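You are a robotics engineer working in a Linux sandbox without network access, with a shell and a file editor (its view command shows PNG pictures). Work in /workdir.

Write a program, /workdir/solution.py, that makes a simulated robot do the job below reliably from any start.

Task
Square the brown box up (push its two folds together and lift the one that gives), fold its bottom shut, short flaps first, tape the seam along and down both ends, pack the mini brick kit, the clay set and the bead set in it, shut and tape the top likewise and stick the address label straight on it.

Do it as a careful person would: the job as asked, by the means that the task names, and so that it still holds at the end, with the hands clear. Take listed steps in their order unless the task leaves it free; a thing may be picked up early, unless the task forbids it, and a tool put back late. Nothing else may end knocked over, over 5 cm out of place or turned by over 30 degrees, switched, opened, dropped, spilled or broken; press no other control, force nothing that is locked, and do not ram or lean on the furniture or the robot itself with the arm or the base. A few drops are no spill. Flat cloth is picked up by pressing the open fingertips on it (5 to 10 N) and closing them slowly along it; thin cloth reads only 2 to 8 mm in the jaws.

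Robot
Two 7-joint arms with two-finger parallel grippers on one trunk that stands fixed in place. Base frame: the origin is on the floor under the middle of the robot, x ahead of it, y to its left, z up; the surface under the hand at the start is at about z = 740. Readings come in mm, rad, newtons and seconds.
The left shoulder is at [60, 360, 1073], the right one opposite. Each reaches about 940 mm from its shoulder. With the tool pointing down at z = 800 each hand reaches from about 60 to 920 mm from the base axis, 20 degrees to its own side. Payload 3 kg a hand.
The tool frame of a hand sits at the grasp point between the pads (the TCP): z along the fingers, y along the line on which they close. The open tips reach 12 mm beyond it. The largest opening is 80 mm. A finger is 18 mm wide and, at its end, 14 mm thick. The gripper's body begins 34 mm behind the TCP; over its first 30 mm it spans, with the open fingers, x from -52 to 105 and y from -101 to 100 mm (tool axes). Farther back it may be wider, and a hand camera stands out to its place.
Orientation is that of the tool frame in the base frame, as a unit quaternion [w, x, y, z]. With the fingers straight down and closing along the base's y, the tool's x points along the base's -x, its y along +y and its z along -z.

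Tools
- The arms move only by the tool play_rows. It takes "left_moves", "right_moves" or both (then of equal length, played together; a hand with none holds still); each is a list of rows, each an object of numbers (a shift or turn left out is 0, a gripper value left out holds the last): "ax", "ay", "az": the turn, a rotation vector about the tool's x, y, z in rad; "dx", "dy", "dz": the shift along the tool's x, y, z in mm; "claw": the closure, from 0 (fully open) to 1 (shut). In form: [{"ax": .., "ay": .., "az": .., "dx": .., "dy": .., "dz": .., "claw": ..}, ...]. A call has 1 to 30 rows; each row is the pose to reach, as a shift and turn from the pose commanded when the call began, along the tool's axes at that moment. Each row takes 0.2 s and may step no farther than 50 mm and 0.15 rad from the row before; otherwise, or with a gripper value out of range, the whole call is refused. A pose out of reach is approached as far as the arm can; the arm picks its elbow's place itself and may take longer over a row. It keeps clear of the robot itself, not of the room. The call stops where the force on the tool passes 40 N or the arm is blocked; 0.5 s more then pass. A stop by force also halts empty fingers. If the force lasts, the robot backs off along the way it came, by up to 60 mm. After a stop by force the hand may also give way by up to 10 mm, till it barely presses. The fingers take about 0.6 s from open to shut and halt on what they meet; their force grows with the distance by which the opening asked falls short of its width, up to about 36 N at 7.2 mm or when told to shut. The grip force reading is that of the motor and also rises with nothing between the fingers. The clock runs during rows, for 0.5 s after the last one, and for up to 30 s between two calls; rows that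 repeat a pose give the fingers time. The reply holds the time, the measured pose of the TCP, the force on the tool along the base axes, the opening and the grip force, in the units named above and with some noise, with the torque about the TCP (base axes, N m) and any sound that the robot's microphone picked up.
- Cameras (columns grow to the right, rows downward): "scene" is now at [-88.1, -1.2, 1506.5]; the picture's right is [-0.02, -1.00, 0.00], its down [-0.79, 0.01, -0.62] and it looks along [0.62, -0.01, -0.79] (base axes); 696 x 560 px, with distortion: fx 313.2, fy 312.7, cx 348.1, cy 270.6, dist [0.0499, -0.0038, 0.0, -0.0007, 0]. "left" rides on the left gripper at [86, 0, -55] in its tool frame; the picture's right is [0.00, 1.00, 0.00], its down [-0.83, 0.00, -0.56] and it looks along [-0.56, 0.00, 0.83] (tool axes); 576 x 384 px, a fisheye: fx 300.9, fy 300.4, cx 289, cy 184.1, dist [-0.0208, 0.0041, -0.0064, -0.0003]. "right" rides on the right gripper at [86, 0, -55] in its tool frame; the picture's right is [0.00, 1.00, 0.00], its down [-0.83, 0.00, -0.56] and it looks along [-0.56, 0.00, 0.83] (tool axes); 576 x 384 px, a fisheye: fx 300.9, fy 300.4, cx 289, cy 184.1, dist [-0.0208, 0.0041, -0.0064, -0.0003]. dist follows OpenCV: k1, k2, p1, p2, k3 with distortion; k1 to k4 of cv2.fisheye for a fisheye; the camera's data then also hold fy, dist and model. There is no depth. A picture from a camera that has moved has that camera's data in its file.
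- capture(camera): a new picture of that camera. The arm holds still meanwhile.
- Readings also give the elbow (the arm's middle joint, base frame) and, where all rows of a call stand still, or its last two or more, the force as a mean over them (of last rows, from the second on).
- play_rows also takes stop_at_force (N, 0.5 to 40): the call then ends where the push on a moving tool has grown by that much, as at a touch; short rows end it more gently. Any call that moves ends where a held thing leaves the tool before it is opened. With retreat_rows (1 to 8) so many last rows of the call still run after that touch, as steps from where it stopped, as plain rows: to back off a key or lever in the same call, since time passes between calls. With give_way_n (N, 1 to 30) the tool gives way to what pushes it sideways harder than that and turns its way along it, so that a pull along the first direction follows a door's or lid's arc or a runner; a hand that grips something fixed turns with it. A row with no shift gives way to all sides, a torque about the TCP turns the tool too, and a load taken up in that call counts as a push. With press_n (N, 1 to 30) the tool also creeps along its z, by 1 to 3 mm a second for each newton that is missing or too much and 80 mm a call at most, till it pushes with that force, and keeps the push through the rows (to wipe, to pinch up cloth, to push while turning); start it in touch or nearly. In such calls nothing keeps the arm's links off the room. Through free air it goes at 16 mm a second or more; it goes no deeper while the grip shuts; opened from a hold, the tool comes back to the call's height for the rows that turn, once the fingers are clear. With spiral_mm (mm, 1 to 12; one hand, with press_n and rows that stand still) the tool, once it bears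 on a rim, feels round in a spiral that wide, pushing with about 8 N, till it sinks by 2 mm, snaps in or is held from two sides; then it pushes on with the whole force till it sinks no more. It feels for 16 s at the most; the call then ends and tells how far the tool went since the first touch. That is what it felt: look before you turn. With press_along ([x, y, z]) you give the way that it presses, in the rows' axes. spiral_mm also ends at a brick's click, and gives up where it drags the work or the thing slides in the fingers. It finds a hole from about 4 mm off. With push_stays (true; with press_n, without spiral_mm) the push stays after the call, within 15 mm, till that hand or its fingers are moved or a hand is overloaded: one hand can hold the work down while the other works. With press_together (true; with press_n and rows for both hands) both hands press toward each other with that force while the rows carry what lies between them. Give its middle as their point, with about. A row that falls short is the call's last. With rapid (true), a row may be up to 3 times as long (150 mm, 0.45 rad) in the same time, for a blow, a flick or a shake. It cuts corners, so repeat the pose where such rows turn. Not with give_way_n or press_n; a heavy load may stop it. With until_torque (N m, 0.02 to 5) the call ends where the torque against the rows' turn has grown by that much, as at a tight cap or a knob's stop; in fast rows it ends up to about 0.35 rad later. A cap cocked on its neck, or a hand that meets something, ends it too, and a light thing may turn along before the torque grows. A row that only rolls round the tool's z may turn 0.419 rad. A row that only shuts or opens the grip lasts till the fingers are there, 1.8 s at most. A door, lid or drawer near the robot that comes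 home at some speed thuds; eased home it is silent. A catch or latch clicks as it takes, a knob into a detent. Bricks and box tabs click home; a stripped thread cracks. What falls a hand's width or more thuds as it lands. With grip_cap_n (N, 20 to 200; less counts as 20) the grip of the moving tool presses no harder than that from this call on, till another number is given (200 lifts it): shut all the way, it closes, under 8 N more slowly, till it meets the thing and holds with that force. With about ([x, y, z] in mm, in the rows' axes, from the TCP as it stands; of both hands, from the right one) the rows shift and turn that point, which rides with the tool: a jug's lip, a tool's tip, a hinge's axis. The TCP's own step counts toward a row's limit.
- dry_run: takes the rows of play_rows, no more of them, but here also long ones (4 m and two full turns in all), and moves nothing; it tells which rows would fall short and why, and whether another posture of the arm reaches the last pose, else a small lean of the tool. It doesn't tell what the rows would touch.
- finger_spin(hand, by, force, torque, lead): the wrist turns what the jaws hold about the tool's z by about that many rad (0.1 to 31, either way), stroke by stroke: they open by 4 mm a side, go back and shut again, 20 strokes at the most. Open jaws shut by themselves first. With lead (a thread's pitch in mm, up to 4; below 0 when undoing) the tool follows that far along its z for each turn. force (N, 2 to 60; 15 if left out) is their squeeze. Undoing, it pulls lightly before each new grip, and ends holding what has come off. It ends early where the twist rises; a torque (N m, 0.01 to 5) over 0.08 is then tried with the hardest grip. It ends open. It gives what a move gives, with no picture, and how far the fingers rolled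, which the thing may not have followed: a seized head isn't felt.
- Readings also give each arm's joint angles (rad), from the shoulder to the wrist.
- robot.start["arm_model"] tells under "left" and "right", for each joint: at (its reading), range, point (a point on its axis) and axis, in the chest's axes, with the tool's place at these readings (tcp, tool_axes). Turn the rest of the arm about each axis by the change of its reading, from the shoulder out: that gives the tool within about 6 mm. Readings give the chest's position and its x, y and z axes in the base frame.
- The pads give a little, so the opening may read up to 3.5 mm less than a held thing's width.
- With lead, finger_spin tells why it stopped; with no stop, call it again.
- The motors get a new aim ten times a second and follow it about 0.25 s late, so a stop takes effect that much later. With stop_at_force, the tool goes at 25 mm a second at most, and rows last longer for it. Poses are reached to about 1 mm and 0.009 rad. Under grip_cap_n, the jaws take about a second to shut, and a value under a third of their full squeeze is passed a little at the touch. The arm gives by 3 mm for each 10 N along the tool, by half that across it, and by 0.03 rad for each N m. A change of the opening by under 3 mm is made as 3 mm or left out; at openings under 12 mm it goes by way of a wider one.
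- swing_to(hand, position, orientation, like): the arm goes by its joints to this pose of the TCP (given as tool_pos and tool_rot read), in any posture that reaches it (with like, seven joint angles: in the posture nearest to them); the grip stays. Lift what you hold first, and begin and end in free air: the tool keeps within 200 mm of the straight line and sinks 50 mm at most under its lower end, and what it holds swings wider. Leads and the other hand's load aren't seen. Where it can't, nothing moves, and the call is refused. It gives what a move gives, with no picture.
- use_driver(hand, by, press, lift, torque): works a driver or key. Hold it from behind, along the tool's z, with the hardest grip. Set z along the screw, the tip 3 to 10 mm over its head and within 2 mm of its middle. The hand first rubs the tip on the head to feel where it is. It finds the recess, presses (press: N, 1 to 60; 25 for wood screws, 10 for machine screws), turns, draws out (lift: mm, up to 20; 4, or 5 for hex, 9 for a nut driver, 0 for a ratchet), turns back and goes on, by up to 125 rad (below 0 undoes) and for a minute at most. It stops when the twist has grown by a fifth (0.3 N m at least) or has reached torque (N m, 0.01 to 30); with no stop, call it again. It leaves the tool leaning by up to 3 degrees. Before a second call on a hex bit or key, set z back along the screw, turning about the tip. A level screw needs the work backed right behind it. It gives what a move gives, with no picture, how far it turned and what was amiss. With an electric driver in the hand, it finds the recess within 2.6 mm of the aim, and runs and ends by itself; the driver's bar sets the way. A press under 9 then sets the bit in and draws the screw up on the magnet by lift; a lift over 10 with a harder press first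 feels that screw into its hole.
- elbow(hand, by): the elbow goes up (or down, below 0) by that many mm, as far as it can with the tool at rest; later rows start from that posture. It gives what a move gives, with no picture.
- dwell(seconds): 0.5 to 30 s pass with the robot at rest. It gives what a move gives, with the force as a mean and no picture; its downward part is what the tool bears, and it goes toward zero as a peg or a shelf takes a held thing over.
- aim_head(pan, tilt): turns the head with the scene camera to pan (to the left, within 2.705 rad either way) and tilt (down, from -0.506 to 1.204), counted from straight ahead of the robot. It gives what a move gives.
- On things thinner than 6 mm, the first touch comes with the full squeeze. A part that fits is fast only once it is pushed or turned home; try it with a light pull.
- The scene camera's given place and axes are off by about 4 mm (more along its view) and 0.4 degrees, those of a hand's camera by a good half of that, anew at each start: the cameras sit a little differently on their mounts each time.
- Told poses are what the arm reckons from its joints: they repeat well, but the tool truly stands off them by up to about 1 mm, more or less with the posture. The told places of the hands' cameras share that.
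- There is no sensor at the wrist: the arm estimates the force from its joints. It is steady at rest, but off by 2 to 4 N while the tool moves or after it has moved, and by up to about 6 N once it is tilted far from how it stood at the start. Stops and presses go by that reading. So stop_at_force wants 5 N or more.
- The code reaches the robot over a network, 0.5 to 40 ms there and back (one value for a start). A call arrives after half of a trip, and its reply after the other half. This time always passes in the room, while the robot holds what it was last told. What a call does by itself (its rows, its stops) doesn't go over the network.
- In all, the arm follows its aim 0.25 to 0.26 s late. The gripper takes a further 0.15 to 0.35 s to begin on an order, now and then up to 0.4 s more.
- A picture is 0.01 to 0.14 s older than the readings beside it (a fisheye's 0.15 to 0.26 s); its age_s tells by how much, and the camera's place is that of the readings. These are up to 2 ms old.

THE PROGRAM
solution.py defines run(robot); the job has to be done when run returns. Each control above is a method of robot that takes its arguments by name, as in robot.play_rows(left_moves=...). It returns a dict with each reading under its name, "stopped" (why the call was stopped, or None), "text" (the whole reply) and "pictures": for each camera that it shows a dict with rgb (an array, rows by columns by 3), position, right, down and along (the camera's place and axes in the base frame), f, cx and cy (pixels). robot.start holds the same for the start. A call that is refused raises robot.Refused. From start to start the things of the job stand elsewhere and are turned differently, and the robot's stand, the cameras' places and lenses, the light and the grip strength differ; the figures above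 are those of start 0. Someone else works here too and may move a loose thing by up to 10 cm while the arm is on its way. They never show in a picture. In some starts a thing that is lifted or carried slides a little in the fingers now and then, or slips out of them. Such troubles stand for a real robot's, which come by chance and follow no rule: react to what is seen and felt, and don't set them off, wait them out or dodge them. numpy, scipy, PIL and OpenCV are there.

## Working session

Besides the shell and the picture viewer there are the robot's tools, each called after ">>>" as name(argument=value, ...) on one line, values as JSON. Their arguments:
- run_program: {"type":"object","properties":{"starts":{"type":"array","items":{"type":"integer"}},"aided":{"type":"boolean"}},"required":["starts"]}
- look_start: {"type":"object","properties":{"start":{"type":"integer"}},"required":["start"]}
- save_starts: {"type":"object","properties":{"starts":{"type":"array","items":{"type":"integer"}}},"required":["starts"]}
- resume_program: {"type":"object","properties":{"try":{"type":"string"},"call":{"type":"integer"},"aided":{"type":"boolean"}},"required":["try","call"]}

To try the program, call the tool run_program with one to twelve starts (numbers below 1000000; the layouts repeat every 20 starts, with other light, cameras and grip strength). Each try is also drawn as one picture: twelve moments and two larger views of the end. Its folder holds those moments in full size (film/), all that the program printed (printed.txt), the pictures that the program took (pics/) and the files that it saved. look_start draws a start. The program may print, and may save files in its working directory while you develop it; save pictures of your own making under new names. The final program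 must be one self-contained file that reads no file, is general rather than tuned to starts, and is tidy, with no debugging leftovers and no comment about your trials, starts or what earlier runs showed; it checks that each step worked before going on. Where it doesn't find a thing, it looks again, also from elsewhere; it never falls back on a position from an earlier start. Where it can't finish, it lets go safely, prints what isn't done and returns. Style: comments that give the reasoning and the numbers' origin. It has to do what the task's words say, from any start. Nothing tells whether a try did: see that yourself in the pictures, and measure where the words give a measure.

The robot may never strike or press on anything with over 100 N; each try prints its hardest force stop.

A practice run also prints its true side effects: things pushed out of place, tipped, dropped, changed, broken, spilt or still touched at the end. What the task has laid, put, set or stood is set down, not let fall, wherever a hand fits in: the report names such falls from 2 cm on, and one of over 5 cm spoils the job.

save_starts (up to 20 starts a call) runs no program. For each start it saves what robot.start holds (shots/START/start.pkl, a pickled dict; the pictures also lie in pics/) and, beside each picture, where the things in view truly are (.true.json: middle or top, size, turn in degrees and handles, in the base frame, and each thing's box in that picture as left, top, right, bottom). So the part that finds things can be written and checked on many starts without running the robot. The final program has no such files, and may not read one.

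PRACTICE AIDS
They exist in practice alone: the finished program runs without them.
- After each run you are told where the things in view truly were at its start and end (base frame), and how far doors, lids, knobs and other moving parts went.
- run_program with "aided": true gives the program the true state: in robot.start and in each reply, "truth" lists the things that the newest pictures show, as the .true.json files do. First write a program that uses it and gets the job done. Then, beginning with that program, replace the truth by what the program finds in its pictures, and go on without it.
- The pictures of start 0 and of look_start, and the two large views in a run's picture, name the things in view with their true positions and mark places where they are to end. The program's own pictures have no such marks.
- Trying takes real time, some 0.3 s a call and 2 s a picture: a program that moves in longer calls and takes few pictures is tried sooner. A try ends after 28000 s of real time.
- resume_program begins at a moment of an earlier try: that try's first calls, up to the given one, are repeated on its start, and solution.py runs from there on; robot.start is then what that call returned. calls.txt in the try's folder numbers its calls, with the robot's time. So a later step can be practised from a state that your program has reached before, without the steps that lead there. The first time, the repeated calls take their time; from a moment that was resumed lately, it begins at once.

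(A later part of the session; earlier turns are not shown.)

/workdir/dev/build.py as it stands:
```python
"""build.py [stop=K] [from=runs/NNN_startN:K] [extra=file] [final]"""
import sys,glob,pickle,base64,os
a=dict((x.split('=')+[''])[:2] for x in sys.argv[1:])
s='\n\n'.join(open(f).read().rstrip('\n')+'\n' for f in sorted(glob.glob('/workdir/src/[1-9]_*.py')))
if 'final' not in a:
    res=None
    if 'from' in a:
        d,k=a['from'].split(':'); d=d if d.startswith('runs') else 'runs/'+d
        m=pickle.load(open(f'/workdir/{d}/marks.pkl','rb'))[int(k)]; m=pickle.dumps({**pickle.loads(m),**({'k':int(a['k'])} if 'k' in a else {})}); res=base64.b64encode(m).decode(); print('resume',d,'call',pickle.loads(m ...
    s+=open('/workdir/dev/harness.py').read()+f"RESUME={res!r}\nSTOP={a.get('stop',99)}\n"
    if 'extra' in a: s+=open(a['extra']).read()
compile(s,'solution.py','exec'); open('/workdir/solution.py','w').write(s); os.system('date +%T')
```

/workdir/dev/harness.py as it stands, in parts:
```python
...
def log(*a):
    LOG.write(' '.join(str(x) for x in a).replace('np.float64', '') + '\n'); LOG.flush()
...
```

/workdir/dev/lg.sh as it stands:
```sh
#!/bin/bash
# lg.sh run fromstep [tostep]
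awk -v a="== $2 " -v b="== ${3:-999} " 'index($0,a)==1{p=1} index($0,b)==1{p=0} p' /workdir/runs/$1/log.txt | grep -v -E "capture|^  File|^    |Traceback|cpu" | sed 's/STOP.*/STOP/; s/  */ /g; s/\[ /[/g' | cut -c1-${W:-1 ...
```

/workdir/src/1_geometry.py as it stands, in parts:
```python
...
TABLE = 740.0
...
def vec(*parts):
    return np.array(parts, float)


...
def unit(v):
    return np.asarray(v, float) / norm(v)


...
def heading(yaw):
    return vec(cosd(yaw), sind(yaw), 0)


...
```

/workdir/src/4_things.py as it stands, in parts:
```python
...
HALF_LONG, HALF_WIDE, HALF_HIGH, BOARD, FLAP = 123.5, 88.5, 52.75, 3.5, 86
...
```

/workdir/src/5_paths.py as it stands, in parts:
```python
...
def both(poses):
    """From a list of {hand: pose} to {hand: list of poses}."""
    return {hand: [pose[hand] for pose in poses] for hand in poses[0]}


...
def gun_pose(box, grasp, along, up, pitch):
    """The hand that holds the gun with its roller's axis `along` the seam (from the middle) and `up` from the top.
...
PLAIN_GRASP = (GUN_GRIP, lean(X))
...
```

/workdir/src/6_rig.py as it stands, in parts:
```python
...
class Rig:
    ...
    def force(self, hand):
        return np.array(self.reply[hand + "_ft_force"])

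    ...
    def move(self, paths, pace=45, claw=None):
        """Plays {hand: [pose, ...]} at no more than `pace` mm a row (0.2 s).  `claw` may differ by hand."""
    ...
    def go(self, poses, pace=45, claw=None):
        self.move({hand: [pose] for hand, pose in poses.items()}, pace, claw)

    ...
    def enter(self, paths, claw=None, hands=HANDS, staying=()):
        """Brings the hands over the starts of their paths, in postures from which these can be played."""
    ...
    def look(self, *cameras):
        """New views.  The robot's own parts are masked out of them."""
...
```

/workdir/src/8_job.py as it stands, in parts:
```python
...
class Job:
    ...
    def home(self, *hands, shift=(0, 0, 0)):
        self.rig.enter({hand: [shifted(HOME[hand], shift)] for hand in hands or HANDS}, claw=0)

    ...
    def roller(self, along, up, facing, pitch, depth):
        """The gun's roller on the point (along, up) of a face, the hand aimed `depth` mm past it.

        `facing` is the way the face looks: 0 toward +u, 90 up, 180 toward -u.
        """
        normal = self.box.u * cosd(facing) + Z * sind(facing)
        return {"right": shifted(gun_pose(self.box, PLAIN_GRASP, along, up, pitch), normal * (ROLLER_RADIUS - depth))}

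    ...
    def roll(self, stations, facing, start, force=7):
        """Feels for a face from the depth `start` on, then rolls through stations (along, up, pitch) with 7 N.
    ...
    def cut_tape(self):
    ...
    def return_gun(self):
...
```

```bash
cd /workdir; W=230 dev/lg.sh 033_start7 21 | grep -v refit | tail -n +9
```

```text
 #380 498s fold_top_long_flaps R[458 -266 879] F[-2 -3 4] w24 box[509 -221 792] y-112 w90 b90,90,90,90 t96,96,-82,59 
 #381 500s fold_top_long_flaps R[453 -264 859] F[-2 -5 12] w24 box[509 -221 792] y-112 w90 b90,90,90,90 t96,96,-82,91 
 #382 500s hold_down R[453 -264 859] F[-2 -5 12] w24 
 #383 501s hold_down R[453 -264 859] F[-3 -6 19] w24 
 #384 503s fold_top_long_flaps L[374 -167 958] F[0 0 2] w80 R[453 -264 859] F[-3 -6 19] w24 box[509 -221 792] y-112 w90 b90,90,90,90 t90,90,-82,90 
 #385 504s rise L[373 -168 1130] F[-1 0 -1] w80 R[453 -264 859] F[-3 -6 19] w24 
 #386 508s swing swing_to L[470 230 1130] F[0 0 1] w80 R[453 -264 859] F[-3 -5 19] w24 ql[0.3 -0.4 0. 2.3 0. 1.2 0.3] 
 REFUSED swing_to it found no way there; nothing moved
 #387 513s swing swing_to L[203 -149 1130] F[-1 1 1] w80 R[453 -264 859] F[-3 -5 19] w24 ql[-0. -0.8 1.2 2.2 0.4 0.9 1. ] box[509 -220 792] y-112 w90 b90,90,90,90 t90,90,-82,90 
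 #388 514s enter L[203 -148 1130] F[-1 0 1] w80 R[453 -264 859] F[-3 -5 19] w24 
 #389 517s fold_top_long_flaps L[207 -150 821] F[0 1 0] w80 R[453 -264 859] F[-3 -5 20] w24 
 #390 523s take_over L[334 -209 931] F[-1 1 0] w80 R[453 -264 859] F[-3 -5 19] w24 box[509 -220 792] y-112 w90 b90,90,90,90 t90,90,14,90 
 #391 526s take_over L[401 -234 870] F[-1 0 4] w80 T[-0.2 0.4 -0.1] R[453 -264 859] F[-2 -4 19] w24 box[509 -220 792] y-112 w90 b90,90,90,90 t90,90,82,90 
 #392 527s hold_down L[403 -235 866] F[-1 1 4] w80 T[-0.1 0.4 -0.1] R[453 -264 859] F[-2 -4 18] w24 box[509 -220 792] y-112 w90 b90,90,90,90 t90,90,85,90 
 #393 528s hold_down L[403 -235 863] F[-2 0 4] w80 R[453 -264 859] F[-1 -3 18] w24 box[509 -220 792] y-112 w90 b90,90,90,90 t90,90,87,90 
 #394 529s hold_down L[403 -235 861] F[-1 0 4] w80 R[453 -264 859] F[-1 -3 18] w24 box[509 -220 792] y-112 w90 b90,90,90,90 t90,90,89,90 
 #395 529s hold_down L[403 -235 860] F[-1 2 6] w80 R[453 -264 859] F[-1 -4 18] w24 box[509 -220 792] y-112 w90 b90,90,90,90 t90,90,90,90 
 #396 530s hold_down L[403 -235 860] F[-1 3 10] w80 R[453 -264 859] F[-1 -3 18] w24 
 #397 531s hold_down L[403 -235 860] F[-1 4 12] w80 R[453 -264 859] F[-1 -3 18] w24 
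 #398 531s hold_down L[403 -235 860] F[-1 4 14] w80 R[453 -264 859] F[0 -4 17] w24 
 #399 533s take_over L[403 -235 860] F[-2 5 15] w80 R[474 -273 898] F[-1 -2 -2] w24 T[0.3 -0. -0.4] 
 #400 534s hold_down L[403 -235 860] F[-2 5 15] w80 
 #401 534s hold_down L[403 -235 860] F[-2 5 17] w80 
 #402 535s hold_down L[403 -235 860] F[-2 6 18] w80 
== 22 pick up the tape gun (call 405, 535s)
 #406 537s rise L[403 -235 860] F[-2 6 18] w80 R[475 -273 1131] F[0 -2 -3] w24 
 #407 540s swing swing_to L[403 -235 860] F[-2 5 18] w80 R[437 -617 1130] F[-1 0 -2] w24 qr[-1. -0.3 0.4 2.3 0.1 1.2 -0.9] 
 #408 542s enter L[403 -235 860] F[-2 6 18] w80 R[436 -618 1130] F[-1 0 -1] w64 
 #409 544s fetch_gun L[403 -235 860] F[-1 5 18] w80 R[436 -618 880] F[-2 -1 0] w64 
 find tape gun: [478.3 -593.2 10. ] (0.0s) err [-2.7 1.8 -0. ]
 #411 545s fetch_gun L[403 -235 860] F[0 3 18] w80 R[437 -617 809] F[0 -2 -1] w64 
 #412 546s fetch_gun L[403 -235 860] F[0 2 18] w80 R[437 -617 770] F[0 0 0] w64 
 #413 548s grip L[403 -235 860] F[0 3 18] w80 R[437 -617 769] F[-1 -1 1] w22 
== 23 tape the top's first end (call 413, 548s)
 #414 554s start_tape L[403 -236 860] F[0 2 18] w80 R[522 6 1142] F[-1 -1 -8] w22 T[0.4 0.4 -0.5] 
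 #415 556s start_tape L[403 -236 860] F[0 3 18] w80 R[506 -23 976] F[0 -1 -7] w22 T[0.3 0.4 -0.5] 
 #416 556s roll L[403 -236 860] F[0 3 18] w80 R[504 -27 976] F[-1 -1 -8] w22 T[0.4 0.4 -0.5] 
 #417 557s roll L[403 -236 860] F[0 2 18] w80 R[503 -29 976] F[0 0 -8] w22 T[0.5 0.4 -0.5] 
 #418 558s roll L[403 -236 860] F[1 2 18] w80 R[502 -31 976] F[1 3 -9] w22 T[0.9 0.3 -0.4] 
 #419 558s roll L[403 -236 860] F[0 3 18] w80 R[501 -32 976] F[1 4 -9] w22 T[1.1 0.1 -0.4] | heard: rip 
 #420 559s roll L[403 -236 860] F[0 2 18] w80 R[500 -35 976] F[3 5 -7] w22 T[1.3 0.1 -0.4] 
 #421 560s roll L[403 -236 860] F[0 2 18] w80 R[500 -35 976] F[3 5 -7] w22 T[1.3 0. -0.4] 
 #422 561s roll L[403 -236 860] F[0 3 18] w80 R[500 -34 989] F[1 4 -8] w22 T[1.2 0. -0.5] | heard: snap, rip 
 #423 562s roll L[403 -236 860] F[0 2 18] w80 R[499 -36 1002] F[1 4 -10] w22 T[1.3 0.2 -0.6] box[509 -221 792] y-112 w90 b90,90,90,90 t90,90,90,90 
 #424 562s roll L[403 -236 860] F[0 2 18] w80 R[499 -36 1015] F[1 5 -8] w22 T[1.2 -0. -0.5] | heard: rip 
 #425 563s roll L[403 -236 860] F[0 2 18] w80 R[498 -37 1027] F[1 4 -9] w22 T[1.4 0.1 -0.6] 
 #426 568s start_tape L[403 -236 860] F[0 2 18] w80 R[461 -107 1046] F[0 1 -8] w22 T[0.2 0.5 -0.3] 
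 #427 568s roll L[403 -236 860] F[1 2 18] w80 R[456 -118 1044] F[1 0 -6] w22 T[0.2 0.3 -0.3] 
 #428 569s roll L[403 -236 860] F[0 2 18] w80 R[456 -118 1043] F[0 -1 -6] w22 T[0.3 0.5 -0.5] 
 #429 570s roll L[403 -236 860] F[1 2 18] w80 R[456 -117 1043] F[0 -2 -2] w22 T[0.3 0.4 -0.6] | heard: rip 
 #430 571s roll L[403 -236 860] F[1 2 18] w80 R[456 -117 1043] F[-1 -2 3] w22 T[0.4 0.2 -0.5] 
 #431 571s roll L[403 -236 860] F[1 2 17] w80 R[456 -117 1043] F[-1 -2 3] w22 T[0.4 0.3 -0.5] 
 #432 572s roll L[403 -236 860] F[1 3 18] w80 R[453 -124 1042] F[0 1 1] w22 T[0.8 0.2 -0.5] 
 #433 573s roll L[403 -236 860] F[1 2 18] w80 R[450 -130 1042] F[0 0 3] w22 T[0.8 0.1 -0.5] 
 #434 573s roll L[403 -236 860] F[1 2 18] w80 R[446 -136 1042] F[1 1 4] w22 T[0.9 -0. -0.4] 
== 24 make way for the tape gun (call 434, 573s)
 #435 576s make_way L[371 -149 868] F[2 2 2] w80 | heard: rip 
 #436 577s hold_down L[371 -150 864] F[-1 -1 1] w80 
 #437 578s hold_down L[371 -150 862] F[0 0 1] w80 
 #438 578s hold_down L[370 -150 860] F[-1 -1 4] w80 
 #439 579s hold_down L[370 -150 860] F[-1 0 12] w80 
 #440 580s hold_down L[370 -150 860] F[-1 1 15] w80 
 #441 580s hold_down L[370 -150 860] F[-1 1 17] w80 
== 25 tape the top's seam (call 441, 580s)
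 #442 581s roll L[370 -150 860] F[-1 1 17] w80 R[446 -136 1042] F[0 0 1] w22 T[0.8 0.2 -0.5] 
 #443 582s roll L[370 -150 860] F[-1 1 17] w80 R[446 -136 1042] F[0 0 1] w22 T[0.8 0.2 -0.5] 
 #444 583s roll L[370 -150 860] F[-1 1 17] w80 R[435 -158 1040] F[0 -1 0] w22 T[0.6 0.1 -0.5] | heard: rip 
 #445 584s roll L[370 -150 860] F[-1 1 17] w80 R[423 -180 1038] F[-1 0 1] w22 T[0.8 0.1 -0.5] | heard: rip 
 #446 585s roll L[370 -150 860] F[-1 1 17] w80 R[411 -203 1035] F[0 0 3] w22 T[1. -0.1 -0.4] | heard: rip 
 #447 586s roll L[370 -150 860] F[-1 2 18] w80 R[399 -225 1032] F[0 0 2] w22 T[0.8 -0.1 -0.5] | heard: rip 
 #448 587s roll L[370 -150 860] F[-1 1 17] w80 R[388 -248 1029] F[0 1 0] w22 T[1. 0.1 -0.5] | heard: rip 
 #449 588s roll L[370 -150 860] F[-1 1 17] w80 R[376 -269 1025] F[1 0 1] w22 T[1. 0. -0.5] | heard: rip 
 #450 590s roll L[370 -150 860] F[-2 2 18] w80 R[364 -291 1021] F[0 2 2] w22 T[1.1 -0.2 -0.3] | heard: rip 
 #451 591s roll L[370 -150 860] F[-1 1 17] w80 R[352 -313 1017] F[0 0 2] w22 T[1.1 -0.1 -0.5] | heard: rip 
 #452 592s roll L[370 -150 860] F[-2 2 17] w80 R[341 -335 1012] F[1 0 2] w22 T[1.2 -0.2 -0.4] 
 #453 593s roll L[370 -150 860] F[-1 1 17] w80 R[330 -356 1007] F[1 0 0] w22 T[1.2 -0.1 -0.5] 
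 #454 594s roll L[370 -150 860] F[-1 0 16] w80 R[319 -377 1001] F[1 0 0] w22 T[1.4 -0. -0.5] 
 #455 595s roll L[370 -150 860] F[-1 1 17] w80 R[307 -398 996] F[0 -1 1] w22 T[1.2 -0.1 -0.7] 
 #456 599s finish_tape L[370 -150 860] F[0 1 17] w80 R[282 -447 945] F[-1 -1 -8] w22 T[0.1 0.4 -0.6] 
 #457 600s roll L[370 -150 860] F[-1 1 17] w80 R[283 -446 944] F[-2 -3 -6] w22 T[-0. 0.3 -0.7] 
 #458 600s roll L[370 -150 860] F[-1 1 17] w80 R[283 -445 945] F[-2 -4 -7] w22 T[-0.1 0.5 -0.7] 
 #459 601s roll L[370 -150 860] F[-1 1 17] w80 R[283 -444 945] F[-2 -7 -6] w22 T[-0.3 0.5 -0.7] 
 #460 602s roll L[370 -150 860] F[-1 1 17] w80 R[284 -444 944] F[-3 -8 -6] w22 T[-0.5 0.4 -0.7] 
 #461 603s roll L[370 -150 860] F[-2 2 18] w80 R[283 -444 933] F[-3 -5 -6] w22 T[-0.4 0.5 -0.5] 
 #462 604s roll L[370 -150 860] F[-1 1 17] w80 R[284 -444 921] F[-3 -7 -6] w22 T[-0.5 0.6 -0.6] 
 #463 605s roll L[370 -150 860] F[-2 2 18] w80 R[284 -443 909] F[-3 -6 -7] w22 T[-0.6 0.6 -0.6] 
 #464 606s roll L[370 -150 860] F[-1 1 17] w80 R[284 -443 897] F[-4 -8 -6] w22 T[-0.5 0.6 -0.7] | heard: snap 
== 26 cut the tape (call 464, 606s)
 #465 606s cut_tape L[370 -150 860] F[-1 1 17] w80 R[289 -434 910] F[-3 -5 -9] w22 T[-0.3 0.8 -0.7] 
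 #466 607s cut_tape L[370 -150 860] F[-1 1 17] w80 R[294 -424 922] F[-2 -6 -8] w22 T[-0.6 0.7 -0.6] 
 #467 608s cut_tape L[370 -150 860] F[-1 0 17] w80 R[300 -413 933] F[-2 -4 -9] w22 T[-0.4 0.7 -0.5] 
 #468 608s cut_tape L[370 -150 860] F[0 1 16] w80 R[306 -402 943] F[-2 -5 -8] w22 T[-0.4 0.7 -0.5] 
 #469 609s cut_tape L[370 -150 860] F[-1 1 17] w80 R[312 -390 952] F[-3 -7 -8] w22 T[-0.5 0.7 -0.5] 
 #470 610s cut_tape L[370 -150 860] F[0 2 17] w80 R[318 -379 962] F[-7 -13 0] w22 T[-0.5 0.9 -0.4] box[509 -220 792] y-112 w90 b90,90,90,90 t90,90,90,90 
 #471 611s cut_tape L[370 -150 860] F[-1 2 17] w80 R[300 -413 960] F[-1 -1 -7] w22 T[0.2 0.3 -0.5] 
 #472 612s cut_tape L[370 -150 860] F[0 0 16] w80 R[298 -417 1098] F[0 0 -9] w22 T[0.2 0.5 -0.4] 
== 27 put the tape gun back (call 472, 612s)
 #473 614s return_gun L[371 -150 921] F[1 1 1] w80 T[-0.2 0.3 -0.3] R[298 -417 1097] F[-1 0 -8] w22 T[0.1 0.5 -0.4] 
 #474 619s return_gun R[437 -618 784] F[0 -3 -5] w22 
 #475 619s feel R[436 -617 776] F[-1 -1 -4] w22 
 #476 620s feel R[437 -618 774] F[-1 -1 -2] w22 
 #477 621s feel R[437 -618 772] F[-1 -2 -1] w22 
 #478 622s feel R[437 -618 770] F[0 -1 -2] w22 
 #479 622s feel R[437 -619 769] F[-2 0 2] w22 
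 #480 624s grip R[438 -618 769] F[-1 -2 0] w64 
 #481 625s return_gun R[437 -617 879] F[-1 -1 -1] w64 
 #483 627s rise L[371 -150 1130] F[1 3 1] w80 T[-0.3 0.2 -0.4] R[437 -617 1130] F[-1 -2 0] w64 
 #484 630s enter L[489 119 1130] F[-2 -2 0] w80 R[500 -440 1130] F[-2 -1 0] w80 
TypeError: 'NoneType' object is not subscriptable

== end (call 485, 630s)
```

View /workdir/runs/033_start7/film.png

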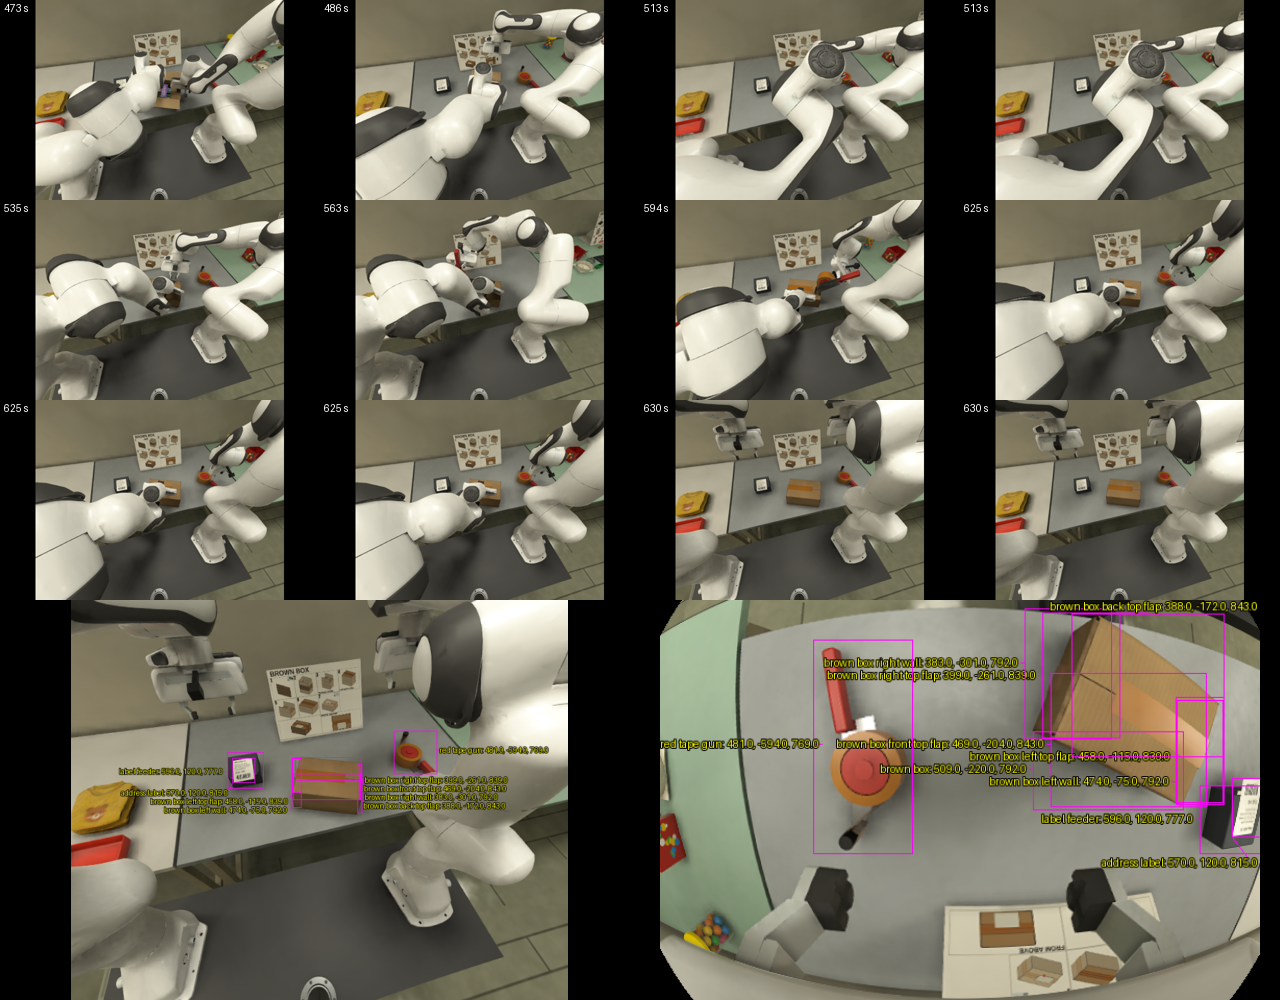

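```bash
cd /workdir; ls runs/033_start7/film runs/033_start7/pics; grep -B12 NoneType runs/033_start7/log.txt; W=200 dev/lg.sh 029_start7 11 13 | grep -v refit | sed 's/L\[[^]]*\] F\[[^]]*\] w80//'
```

```text
runs/033_start7/film:
00_473s.png
01_486s.png
02_513s.png
03_513s.png
04_535s.png
05_563s.png
06_594s.png
07_625s.png
08_625s.png
09_625s.png
10_630s.png
11_630s.png

runs/033_start7/pics:
424_scene.json
424_scene.png
425_left.json
425_left.png
426_right.json
426_right.png
454_scene.json
454_scene.png
455_left.json
455_left.png
456_right.json
456_right.png
461_right.json
461_right.png
536_scene.json
536_scene.png
539_scene.json
539_scene.png
  #479 622s feel R[ 437 -619  769] F[-2  0  2] w22 
  #480 624s grip R[ 438 -618  769] F[-1 -2  0] w64 
  #481 625s return_gun R[ 437 -617  879] F[-1 -1 -1] w64 
   cpu 0.0
  #482 capture scene
  #483 627s rise L[ 371 -150 1130] F[1 3 1] w80 T[-0.3  0.2 -0.4] R[ 437 -617 1130] F[-1 -2  0] w64 
  #484 630s enter L[ 489  119 1130] F[-2 -2  0] w80 R[ 500 -440 1130] F[-2 -1  0] w80 
  #485 capture scene
Traceback (most recent call last):
  File "solution.py", line 1792, in after
    lf=job.leaflet.place; t=vec(lf[0]+25,lf[1]-90,TABLE+55); l=vec(*job.label.place[:2],815)+heading(job.label.place[2])*40
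                                ~~^^^
TypeError: 'NoneType' object is not subscriptable
== 11 tape the bottom's seam (call 156, 203s)
 #157 204s roll  R[451 -138 1126] F[0 1 0] w22 T[0.6 0.1 -0.4] | heard: rip 
 #158 205s roll  R[451 -138 1126] F[0 1 0] w22 T[0.6 0.1 -0.4] 
 #159 206s roll  R[442 -162 1124] F[0 0 2] w22 T[0.7 0. -0.6] 
 #160 207s roll  R[433 -186 1121] F[1 1 2] w22 T[0.8 0.1 -0.3] | heard: rip 
 #161 208s roll  R[423 -210 1119] F[0 0 3] w22 T[1. 0.1 -0.4] | heard: rip 
 #162 209s roll  R[414 -233 1116] F[0 0 2] w22 T[0.9 -0.1 -0.4] | heard: rip 
 #163 210s roll  R[405 -256 1112] F[0 2 3] w22 T[1.1 -0.1 -0.4] | heard: rip 
 #164 211s roll  R[396 -279 1109] F[0 -1 4] w22 T[0.9 -0.1 -0.5] | heard: rip 
 #165 212s roll  R[386 -302 1105] F[0 0 2] w22 T[0.9 0. -0.4] | heard: rip 
 #166 213s roll  R[377 -325 1101] F[0 1 1] w22 T[1.1 0. -0.4] | heard: rip 
 #167 214s roll  R[369 -348 1096] F[0 0 2] w22 T[1. -0.1 -0.4] 
 #168 216s roll  R[359 -370 1091] F[0 1 4] w22 T[1.2 -0.2 -0.5] | heard: rip 
 #169 217s roll  R[350 -392 1087] F[0 0 1] w22 T[1.1 -0.1 -0.5] | heard: rip 
 #170 218s roll  R[342 -415 1082] F[-1 1 2] w22 T[1.2 -0.2 -0.5] | heard: rip 
 #171 222s finish_tape  R[321 -466 1028] F[0 -1 -5] w22 T[0. 0.2 -0.5] 
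 #172 222s roll  R[321 -465 1028] F[-1 -2 -6] w22 T[-0. 0.1 -0.5] 
 #173 223s roll  R[322 -463 1028] F[-1 -2 -7] w22 T[0.1 0.3 -0.6] 
 #174 224s roll  R[322 -462 1028] F[-1 -1 -6] w22 T[0. 0.2 -0.6] 
 #175 225s roll  R[323 -462 1028] F[-2 -3 -6] w22 T[-0.2 0.3 -0.6] 
 #176 225s roll  R[323 -461 1028] F[-2 -5 -7] w22 T[-0.2 0.5 -0.6] | heard: rip 
 #177 226s roll  R[323 -460 1028] F[-2 -7 -7] w22 T[-0.5 0.6 -0.7] 
 #178 227s roll  R[323 -460 1028] F[-2 -7 -7] w22 T[-0.4 0.6 -0.7] 
 #179 228s roll  R[323 -460 1017] F[-3 -6 -5] w22 T[-0.6 0.4 -0.5] | heard: rip 
 #180 228s roll  R[323 -460 1005] F[-4 -8 -5] w22 T[-0.5 0.5 -0.7] 
 #181 229s roll  R[323 -460 992] F[-3 -6 -6] w22 T[-0.7 0.5 -0.6] | heard: rip 
 #182 230s roll  R[324 -460 980] F[-2 -6 -6] w22 T[-0.5 0.6 -0.5] 
== 12 cut the tape (call 182, 230s)
 #183 231s cut_tape  R[328 -449 993] F[-3 -6 -7] w22 T[-0.5 0.7 -0.5] 
 #184 232s cut_tape  R[332 -438 1005] F[-2 -6 -7] w22 T[-0.5 0.5 -0.7] 
 #185 232s cut_tape  R[336 -428 1016] F[-2 -5 -8] w22 T[-0.3 0.7 -0.6] 
 #186 233s cut_tape  R[341 -415 1026] F[-2 -5 -8] w22 T[-0.3 0.5 -0.7] 
 #187 234s cut_tape  R[347 -402 1036] F[-4 -6 -7] w22 T[-0.3 0.7 -0.7] | heard: snap 
 #188 234s cut_tape  R[343 -411 1036] F[0 0 -7] w22 T[0.1 0.4 -0.4] 
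 #189 235s cut_tape  R[340 -419 1035] F[0 0 -7] w22 T[0.1 0.3 -0.4] 
 #190 236s cut_tape  R[337 -426 1035] F[-1 0 -7] w22 T[0.1 0.3 -0.5] 
 #191 237s cut_tape  R[334 -433 1035] F[1 0 -7] w22 T[0.1 0.2 -0.5] 
 #192 237s cut_tape  R[331 -441 1035] F[0 0 -7] w22 
 #193 238s cut_tape  R[328 -448 1035] F[0 0 -8] w22 T[0.2 0.4 -0.3] 
 #194 241s cut_tape  R[334 -434 1180] F[0 -1 -8] w22 T[0.1 0.4 -0.5] 
```

```bash
cd /workdir; python dev/crop.py 250 170 520 330 4 1 runs/033_start7/pics/539_scene.png; grep -h -E "snap" runs/0{26,27,28,29,31,33}_start7/log.txt | sed 's/L\[[^]]*\] F\[[^]]*\] w[0-9]*//' | cut -c1-150; cat dev/crop.py; W=200 dev/lg.sh 029_start7 9 11 | grep -v refit | sed 's/L\[[^]]*\] F\[[^]]*\] w80//'
```

```text
  #162 211s roll  R[ 396 -277 1119] F[ 0  0 -1] w22 T[ 0.6  0.1 -0.4] | heard: snap 
  #187 234s cut_tape  R[ 347 -402 1036] F[-4 -6 -7] w22 T[-0.3  0.7 -0.7] | heard: snap 
  #430 589s roll  T[1.  1.3 0.3] R[495 -39 988] F[ 3  4 -9] w22 T[ 1.4 -0.2 -0.7] | heard: snap, rip 
  #422 561s roll  R[500 -34 989] F[ 1  4 -8] w22 T[ 1.2  0.  -0.5] | heard: snap, rip 
  #464 606s roll  R[ 284 -443  897] F[-4 -8 -6] w22 T[-0.5  0.6 -0.7] | heard: snap 
import sys,cv2,numpy as np
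# crop.py x0 y0 x1 y1 scale cols files
x0,y0,x1,y1=map(int,sys.argv[1:5]); sc=float(sys.argv[5]); cols=int(sys.argv[6]); ims=[]
for f in sys.argv[7:]:
    im=cv2.resize(cv2.imread(f)[y0:y1,x0:x1],None,fx=sc,fy=sc,interpolation=cv2.INTER_CUBIC); im=(255*(im/255.)**.8).astype(np.uint8)
    cv2.putText(im,f.split('/')[-1],(3,14),0,.5,(0,255,255),1); ims.append(im)
while len(ims)%cols: ims.append(np.zeros_like(ims[0]))
cv2.imwrite('/workdir/m.png',np.vstack([np.hstack(ims[i:i+cols]) for i in range(0,len(ims),cols)]))
== 9 tape the bottom's first end (call 123, 167s)
 #124 173s start_tape  R[510 10 1225] F[-1 -3 -6] w22 T[0.3 0.1 -0.7] box[352 -159 876] y-112 w89 b94,94,90,90 t-0,-0,2,-1 
 #125 175s start_tape  R[498 -21 1058] F[0 0 -7] w22 T[0.3 0.2 -0.5] 
 #126 176s roll  R[497 -25 1059] F[-1 0 -8] w22 T[0.3 0.4 -0.4] 
 #127 176s roll  R[496 -27 1059] F[0 -1 -6] w22 T[0.3 0.3 -0.5] 
 #128 177s roll  R[495 -29 1058] F[-1 0 -7] w22 T[0.5 0.2 -0.6] 
 #129 178s roll  R[494 -31 1059] F[0 1 -7] w22 T[0.8 0.1 -0.5] 
 #130 179s roll  R[494 -32 1059] F[1 3 -7] w22 T[1. 0. -0.5] 
 #131 179s roll  R[493 -35 1059] F[1 6 -6] w22 T[1.2 -0.1 -0.5] 
 #132 180s roll  R[492 -36 1059] F[2 4 -7] w22 T[1.2 -0.2 -0.6] 
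 #133 181s roll  R[492 -37 1072] F[1 4 -9] w22 T[1.3 0.1 -0.7] | heard: rip 
 #134 182s roll  R[491 -39 1085] F[2 5 -8] w22 T[1.4 -0.2 -0.5] 
 #135 183s roll  R[491 -39 1098] F[1 4 -8] w22 T[1.3 -0.1 -0.7] | heard: rip 
 #136 184s roll  R[490 -40 1110] F[1 4 -9] w22 T[1.5 -0. -0.7] 
 #137 188s start_tape  R[462 -114 1129] F[0 -1 -6] w22 T[0.1 0.3 -0.6] gap35(8, 16) 
 #138 188s roll  R[458 -120 1127] F[0 -1 -6] w22 T[0.4 0.4 -0.5] gap34(8, 16) 
 #139 189s roll  R[458 -120 1127] F[-1 -1 -2] w22 T[0.4 0.4 -0.5] gap35(8, 16) | heard: rip 
 #140 190s roll  R[458 -120 1127] F[0 -2 2] w22 T[0.5 0.4 -0.5] gap35(8, 16) 
 #141 190s roll  R[458 -120 1126] F[0 -1 2] w22 T[0.5 0.3 -0.5] gap35(8, 16) 
 #142 191s roll  R[456 -126 1126] F[1 0 3] w22 T[0.9 0.2 -0.5] gap35(8, 16) 
 #143 192s roll  R[454 -132 1126] F[0 1 2] w22 T[0.7 0.2 -0.4] gap34(8, 16) 
 #144 193s roll  R[451 -138 1126] F[0 1 2] w22 T[0.8 0.1 -0.4] gap35(8, 16) 
== 10 make way for the tape gun (call 144, 193s)
 #145 195s make_way  | heard: rip 
 #146 196s hold_down  
 #147 197s hold_down  
 #148 198s hold_down  
 #149 198s hold_down  
 #150 199s hold_down  
 #151 200s hold_down  
 #152 200s hold_down  
 #153 201s hold_down  
 #154 202s hold_down  
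 #155 202s hold_down  
 #156 203s hold_down  
```

View /workdir/m.png

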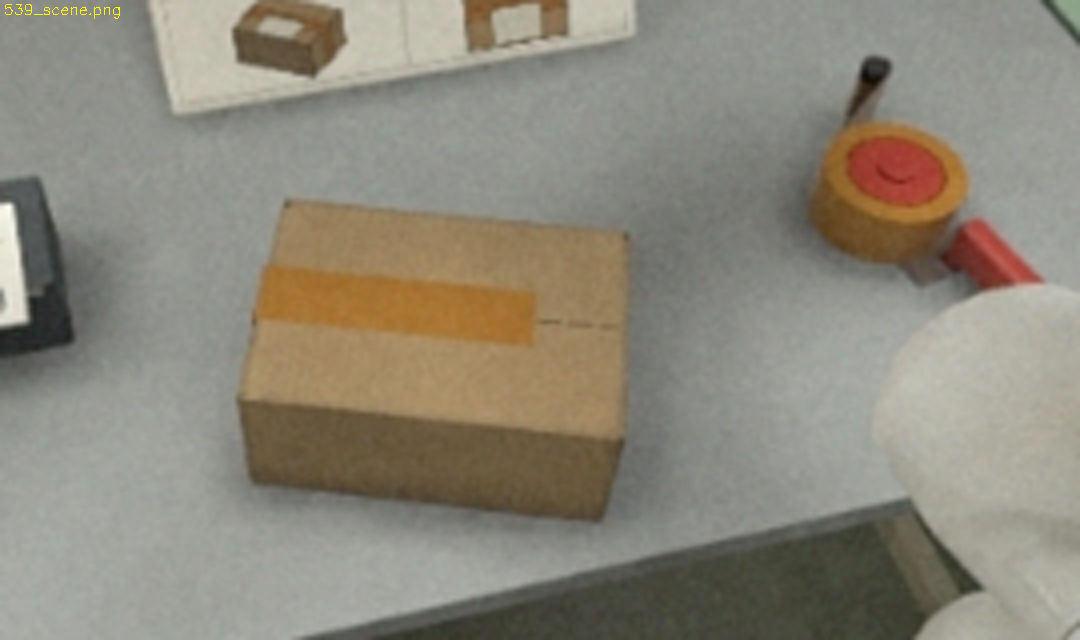

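```bash
cd /workdir; for r in 026 027 028; do echo == $r; grep -E "roll |tape|heard" runs/${r}_start7/log.txt | sed 's/L\[[^]]*\] F\[[^]]*\] w[0-9]*//; s/  */ /g; s/gap[^ ]* [^ ]*//; s/box\[.*t[-0-9,]* //' | cut -c1-110 | awk '/heard|==/ {print} END{print NR}'; done; grep -l heard runs/0[01]*/printed.txt runs/0[01]*/log.txt 2>/dev/null
```

```text
== 026
== 8 pick up the tape gun (call 116, 156s)
== 9 tape the bottom's first end (call 123, 169s)
5
== 027
== 9 tape the bottom's first end (call 123, 167s)
 #135 182s roll R[ 490 -41 1075] F[ 2 4 -9] w22 | heard: rip 
 #137 184s roll R[ 489 -43 1104] F[ 1 4 -8] w23 | heard: rip 
 #141 187s roll R[ 484 -54 1124] F[ 1 2 -2] w22 | heard: rip 
== 10 make way for the tape gun (call 147, 193s)
== 11 tape the bottom's seam (call 159, 203s)
 #160 205s roll R[ 442 -162 1125] F[-1 0 2] w26 | heard: rip 
 #161 206s roll R[ 431 -189 1124] F[0 0 1] w25 | heard: rip 
 #162 207s roll R[ 420 -216 1122] F[-2 1 1] w24 | heard: rip 
 #163 209s roll R[ 410 -242 1119] F[0 1 0] w24 | heard: rip 
 #164 210s roll R[ 400 -268 1116] F[0 0 2] w24 | heard: rip 
 #165 211s roll R[ 389 -295 1112] F[0 0 0] w23 | heard: rip 
 #166 213s roll R[ 379 -321 1107] F[ 0 -1 0] w23 | heard: rip 
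 #167 214s roll R[ 368 -346 1101] F[ 0 0 -2] w23 | heard: rip 
 #169 217s roll R[ 349 -396 1087] F[-1 -1 0] w23 | heard: rip 
 #170 218s roll R[ 339 -420 1079] F[-1 1 -1] w23 | heard: rip 
== 12 cut the tape (call 179, 225s)
47
== 028
== 9 tape the bottom's first end (call 123, 167s)
 #133 181s roll R[ 492 -37 1072] F[ 3 4 -9] w22 T[ 1.3 0. -0.6] | heard: rip 
 #135 183s roll R[ 491 -38 1098] F[ 0 5 -8] w22 T[ 1.2 0.1 -0.6] | heard: rip 
 #139 188s roll R[ 473 -84 1131] F[-1 -1 -1] w22 T[ 0.3 0.5 -0.6] | heard: rip 
 #141 190s roll R[ 466 -99 1131] F[0 0 1] w22 T[ 0.4 0.1 -0.5]  | heard: rip 
 #143 192s roll R[ 454 -131 1131] F[ 2 4 -2] w22 T[ 1. 0.2 -0.7]  | heard: rip 
== 10 make way for the tape gun (call 143, 192s)
 #144 195s make_way | heard: rip 
== 11 tape the bottom's seam (call 155, 203s)
 #162 211s roll R[ 396 -277 1119] F[ 0 0 -1] w22 T[ 0.6 0.1 -0.4] | heard: snap 
== 12 cut the tape (call 178, 229s)
== 13 put the tape gun back (call 191, 240s)
62
runs/017_start7/log.txt
runs/018_start7/log.txt
```

```bash
cd /workdir; for f in $(grep -l heard runs/0[01]*/printed.txt runs/0[01]*/log.txt 2>/dev/null); do echo $f $(grep -o -E "rip|snap" $f | tr '\n' ' '); done; tail -5 runs/033_start7/calls.txt
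```

```text
runs/017_start7/log.txt rip rip rip rip rip rip
runs/018_start7/log.txt rip snap rip rip rip rip
481 625.3 s play_rows
482 625.3 s capture
483 627.0 s play_rows
484 630.2 s play_rows
485 630.2 s capture
```

```bash
cd /workdir; cat > dev/x3.py <<'E'
exec_lookat=None
def lookat(eye,target,x=None):
    z=unit(target-eye); y=unit(np.cross(z,Z)); d=np.cross(z,y)
    C=np.column_stack([-y,-d,z]); M=np.column_stack([[0,1,0],unit([-.83,0,-.56]),unit([-.56,0,.83])])
    R=C@M.T; return eye-R@vec(86,0,-55),R
def after(job,P):
    rig=job.rig; box=job.box
    try:
        log('== 90 patch')
        rig.go({'right':gun_pose(box,PLAIN_GRASP,20,80,55)},30); rig.look('scene')
        rig.go(job.roller(20,0,90,53,-12),20); job.rest=rig.force('right')
        touch=job.roll([(a,0,np.interp(a,(-96,118),(68,40))) for a in np.linspace(20,118,7)],90,-3,10)
        rig.move(both([job.roller(HALF_LONG, -touch, facing, 40 - (facing - 90) / 6, -depth)
                       for facing, depth in ((90, 0), (115, 1), (145, 3), (180, 4))] + [job.roller(HALF_LONG, -10, 180, 25, -4)]), 6)
        job.rest = rig.force("right")
        job.touch = job.roll([(HALF_LONG, up, 25) for up in (-10, -22, -34, -46, -58)], 180, -2)
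        job.cut_tape(); job.return_gun()
        job.home(); rig.look('scene','right')
        t=vec(777+30,-260-60,TABLE+60); l=vec(*job.label.place[:2],815)+heading(job.label.place[2])*40
        pr=lookat(t+vec(-130,0,170),t); pl=lookat(l+vec(-130,60,100),l); log(pr,pl)
        rig.enter({'left':[pl],'right':[pr]},0); rig.go({'left':pl,'right':pr}); rig.look('left','right')
    except Exception as e: log(traceback.format_exc())
E
python dev/build.py from=033_start7:25 stop=27 extra=dev/x3.py
```

```text
22:21:47
resume runs/033_start7 call 441
```

>>> resume_program(try="runs/033_start7", call=441, aided=true)

```text
start 7: the program ran to its end; ended at 670 s after 83 calls; force stops 0; side effects: none; picture: runs/034_start7/film.png
truly, at the start (base frame, mm): brown box middle [470.0, -155.0, 742.0], turned -90.0 degrees; mini brick kit middle [314.0, 197.0, 760.0], turned 87.0 degrees; brown box inside top [425.0, -155.0, 828.0], turned -90.0 degrees; clay set middle [426.0, 196.0, 760.0], turned -67.0 degrees; bead set middle [692.0, -53.0, 757.0], turned 8.0 degrees; address label middle [570.0, 120.0, 815.0], turned -90.0 degrees; label feeder middle [596.0, 120.0, 777.0], turned -90.0 degrees; brown box back top flap middle [564.0, -325.0, 752.0], turned to 0.0 degrees (shut 90.0, open 0.0); brown box front top flap middle [564.0, -155.0, 742.0], turned to 0.0 degrees (shut 90.0, open 0.0); brown box left top flap middle [560.0, -120.0, 749.0], turned to 0.0 degrees (shut 90.0, open 0.0); brown box back wall middle [470.0, -325.0, 752.0], turned to 178.0 degrees (shut 90.0, open 0.0); brown box left wall middle [470.0, -120.0, 749.0], turned to 2.0 degrees (shut 90.0, open 0.0); brown box back bottom flap middle [376.0, -325.0, 752.0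], turned to 0.0 degrees (shut 90.0, open 0.0); brown box front bottom flap middle [376.0, -155.0, 742.0], turned to 0.0 degrees (shut 90.0, open 0.0); brown box left bottom flap middle [380.0, -120.0, 749.0], turned to 0.0 degrees (shut 90.0, open 0.0); box leaflet middle [869.0, -260.0, 873.0], turned -90.0 degrees
truly, at the end (base frame, mm): brown box middle [510.0, -219.0, 792.0], turned -112.0 degrees; address label middle [570.0, 120.0, 815.0], turned -90.0 degrees; box leaflet middle [869.0, -260.0, 873.0], turned -90.0 degrees; label feeder middle [596.0, 120.0, 777.0], turned -90.0 degrees; brown box left wall middle [475.0, -74.0, 792.0], turned to 89.6 degrees (shut 90.0, open 0.0); brown box left top flap middle [459.0, -114.0, 839.0], turned to 90.0 degrees (shut 90.0, open 0.0); brown box front top flap middle [470.0, -203.0, 843.0], turned to 90.2 degrees (shut 90.0, open 0.0); brown box back top flap middle [389.0, -171.0, 843.0], turned to 90.3 degrees (shut 90.0, open 0.0); brown box back wall middle [349.0, -155.0, 792.0], turned to 90.4 degrees (shut 90.0, open 0.0); brown box right top flap middle [400.0, -260.0, 839.0], turned to 90.0 degrees (shut 90.0, open 0.0); red tape gun middle [482.0, -593.0, 769.0], turned 10.0 degrees; brown box right wall middle [384.0, -300.0, 792.0], turned to 89.6 degrees (shut 90.0, open 0.0)
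truly, parts that move: brown box back top flap turns from 90 (shut) to 0 (open) degrees: 0 at the start, -82.3 to 90.3 on the way, 90.3 at the end; brown box front top flap turns from 90 (shut) to 0 (open) degrees: 0 at the start, -80.4 to 90.6 on the way, 90.2 at the end; brown box left top flap turns from 90 (shut) to 0 (open) degrees: 0 at the start, 0 to 95.7 on the way, 90 at the end; brown box back wall turns from 90 (shut) to 0 (open) degrees: 178 at the start, 90.3 to 178 on the way, 90.4 at the end; brown box left wall turns from 90 (shut) to 0 (open) degrees: 2 at the start, 2 to 89.7 on the way, 89.6 at the end; brown box back bottom flap turns from 90 (shut) to 0 (open) degrees: 0 at the start, 0 to 90.1 on the way, 90 at the end; brown box front bottom flap turns from 90 (shut) to 0 (open) degrees: 0 at the start, 0 to 0 on the way, 0 at the end; brown box left bottom flap turns from 90 (shut) to 0 (open) degrees: 0 at the start, 0 to 89.9 on the way, 89.7 at the end
reached 27 at 611s
```

```bash
cd /workdir; W=200 dev/lg.sh 034_start7 25 | grep -v refit | sed 's/L\[[^]]*\] F\[[^]]*\] w80//; s/T\[[^]]*\]//'; ls runs/034_start7/pics
```

```text
== 25 tape the top's seam (call 441, 579s)
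 #442 580s roll  R[446 -136 1042] F[0 0 2] w22  box[509 -221 792] y-112 w90 b90,90,90,90 t90,90,90,90 
 #443 580s roll  R[446 -136 1042] F[0 0 2] w22  
 #444 582s roll  R[434 -158 1041] F[1 1 2] w22  | heard: rip 
 #445 583s roll  R[422 -180 1038] F[1 0 -1] w22  | heard: rip 
 #446 584s roll  R[410 -203 1035] F[0 0 2] w22  | heard: rip 
 #447 585s roll  R[399 -225 1032] F[0 0 1] w22  | heard: rip 
 #448 586s roll  R[387 -247 1029] F[0 -1 1] w22  | heard: rip 
 #449 587s roll  R[375 -269 1025] F[0 0 2] w22  | heard: rip 
 #450 588s roll  R[364 -291 1021] F[1 0 1] w22  | heard: rip 
 #451 589s roll  R[352 -312 1017] F[0 0 1] w22  
 #452 590s roll  R[340 -334 1012] F[-1 -1 3] w22  | heard: rip 
 #453 592s roll  R[330 -355 1008] F[0 0 1] w22  
 #454 593s roll  R[319 -377 1002] F[0 0 0] w22  
 #455 594s roll  R[307 -398 996] F[0 0 1] w22  
 #456 598s finish_tape  R[282 -448 945] F[-1 0 -7] w22  
 #457 598s roll  R[283 -446 945] F[-2 -2 -7] w22  
 #458 599s roll  R[283 -445 945] F[-2 -4 -7] w22  
 #459 600s roll  R[283 -444 946] F[-3 -6 -7] w22  
 #460 600s roll  R[284 -444 945] F[-4 -8 -6] w22  
 #461 601s roll  R[283 -444 933] F[-1 -7 -7] w22  
 #462 602s roll  R[284 -444 921] F[-3 -6 -7] w22  | heard: snap 
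 #463 603s roll  R[284 -444 909] F[-3 -6 -5] w22  
 #464 604s roll  R[284 -444 897] F[-3 -8 -6] w22  
== 26 cut the tape (call 464, 604s)
 #465 605s cut_tape  R[288 -435 910] F[-3 -6 -9] w22  
 #466 606s cut_tape  R[294 -425 922] F[-3 -7 -8] w22  
 #467 606s cut_tape  R[299 -414 934] F[-3 -5 -8] w22  
 #468 607s cut_tape  R[306 -402 943] F[-2 -5 -8] w22  
 #469 608s cut_tape  R[312 -390 952] F[-3 -9 -5] w22  
 #470 608s cut_tape  R[318 -379 961] F[-5 -12 -2] w22  box[509 -220 792] y-112 w90 b90,90,90,90 t90,90,90,90 
 #471 610s cut_tape  R[300 -412 960] F[-1 1 -7] w22  
 #472 611s cut_tape  R[298 -417 1097] F[0 -1 -8] w22  
== 90 patch
 #473 613s  R[372 -275 1098] F[-1 -2 -8] w22  
 #475 614s  R[370 -281 1039] F[0 -1 -8] w22  
 #476 615s roll  R[370 -281 1029] F[-1 -1 -7] w22  
 #477 616s roll  R[369 -281 1029] F[-1 -1 -7] w22  
 #478 617s roll  R[370 -281 1028] F[-1 -2 -4] w22  
 #479 617s roll  R[370 -280 1027] F[-1 -2 -3] w22  | heard: rip 
 #480 618s roll  R[369 -280 1026] F[0 -2 0] w22  
 #481 619s roll  R[370 -281 1025] F[0 -2 1] w22  
 #482 620s roll  R[359 -300 1021] F[-1 0 1] w22  | heard: rip 
 #483 621s roll  R[349 -320 1017] F[0 0 1] w22  | heard: rip 
 #484 622s roll  R[338 -340 1012] F[0 2 0] w22  
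 #485 623s roll  R[328 -359 1008] F[0 0 1] w22  
 #486 624s roll  R[318 -379 1003] F[0 0 2] w22  
 #487 625s roll  R[307 -398 998] F[0 1 1] w22  
 #488 629s  R[282 -447 945] F[-2 -2 -6] w22  
 #489 630s roll  R[283 -446 945] F[-2 -2 -7] w22  
 #490 631s roll  R[283 -445 945] F[0 -4 -8] w22  
 #491 631s roll  R[284 -444 945] F[-2 -5 -8] w22  
 #492 632s roll  R[284 -444 945] F[-3 -8 -8] w22  
 #493 633s roll  R[284 -444 945] F[-3 -7 -7] w22  box[510 -220 792] y-112 w90 b90,90,90,90 t90,90,90,90 
 #494 634s roll  R[285 -443 933] F[-4 -9 -6] w22  
 #495 635s roll  R[284 -443 921] F[-3 -6 -6] w22  
 #496 636s roll  R[284 -442 909] F[-3 -7 -6] w22  | heard: snap 
 #497 636s roll  R[284 -442 897] F[-2 -7 -7] w22  
 #498 637s cut_tape  R[290 -432 909] F[-4 -7 -9] w22  
 #499 638s cut_tape  R[296 -422 921] F[-3 -6 -8] w22  
 #500 639s cut_tape  R[300 -411 934] F[-2 -6 -7] w22  
 #501 639s cut_tape  R[307 -400 943] F[-4 -8 -8] w22  
 #502 640s cut_tape  R[313 -388 953] F[-4 -11 -5] w22  
 #503 641s cut_tape  R[319 -377 962] F[-6 -15 2] w22  box[510 -219 792] y-112 w90 b90,90,90,90 t90,90,90,90 
 #504 642s cut_tape  R[299 -413 960] F[0 -1 -8] w22  
 #505 644s cut_tape  R[298 -417 1097] F[0 -1 -8] w22  
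 #506 645s return_gun   R[298 -417 1098] F[-1 -2 -8] w22 T[0.1 0.4 -0.7] 
 #507 650s return_gun R[437 -617 785] F[0 0 -4] w22 
 #508 650s feel R[437 -618 775] F[0 0 -4] w22 
 #509 651s feel R[437 -618 773] F[-1 -1 -4] w22 
 #510 652s feel R[437 -617 772] F[0 0 -2] w22 
 #511 652s feel R[438 -618 770] F[-1 -2 -1] w22 
 #512 653s feel R[438 -618 769] F[-2 -1 6] w22  
 #513 655s grip R[438 -618 769] F[0 -1 0] w64 
 #514 656s return_gun R[437 -617 879] F[1 0 0] w64 
 #515 658s rise  R[437 -618 1131] F[1 0 0] w64 
 #516 661s enter  R[500 -440 1130] F[-1 -1 0] w80 
(array([766.1, -320. , 920.2]), array([[-1. , 0. , 0.1],
 #519 664s enter R[766 -320 1130] F[0 0 0] w80 
 #520 666s swing swing_to  ql[-0.7 -0.9 1. 2.4 0.9 1.1 -0.6] 
 #521 667s enter  R[766 -320 1130] F[0 1 0] w80 
 #522 670s  R[766 -320 921] F[0 0 -1] w80 
== end (call 524, 670s)
528_scene.json
528_scene.png
572_scene.json
572_scene.png
573_right.json
573_right.png
578_left.json
578_left.png
579_right.json
579_right.png
```

```bash
cd /workdir; python dev/crop.py 0 0 576 384 1.6 2 runs/034_start7/pics/573_right.png runs/034_start7/pics/578_left.png; cp m.png m2.png;  python dev/crop.py 0 0 576 384 2.6 1 runs/034_start7/pics/579_right.png
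```

```text
(no output)
```

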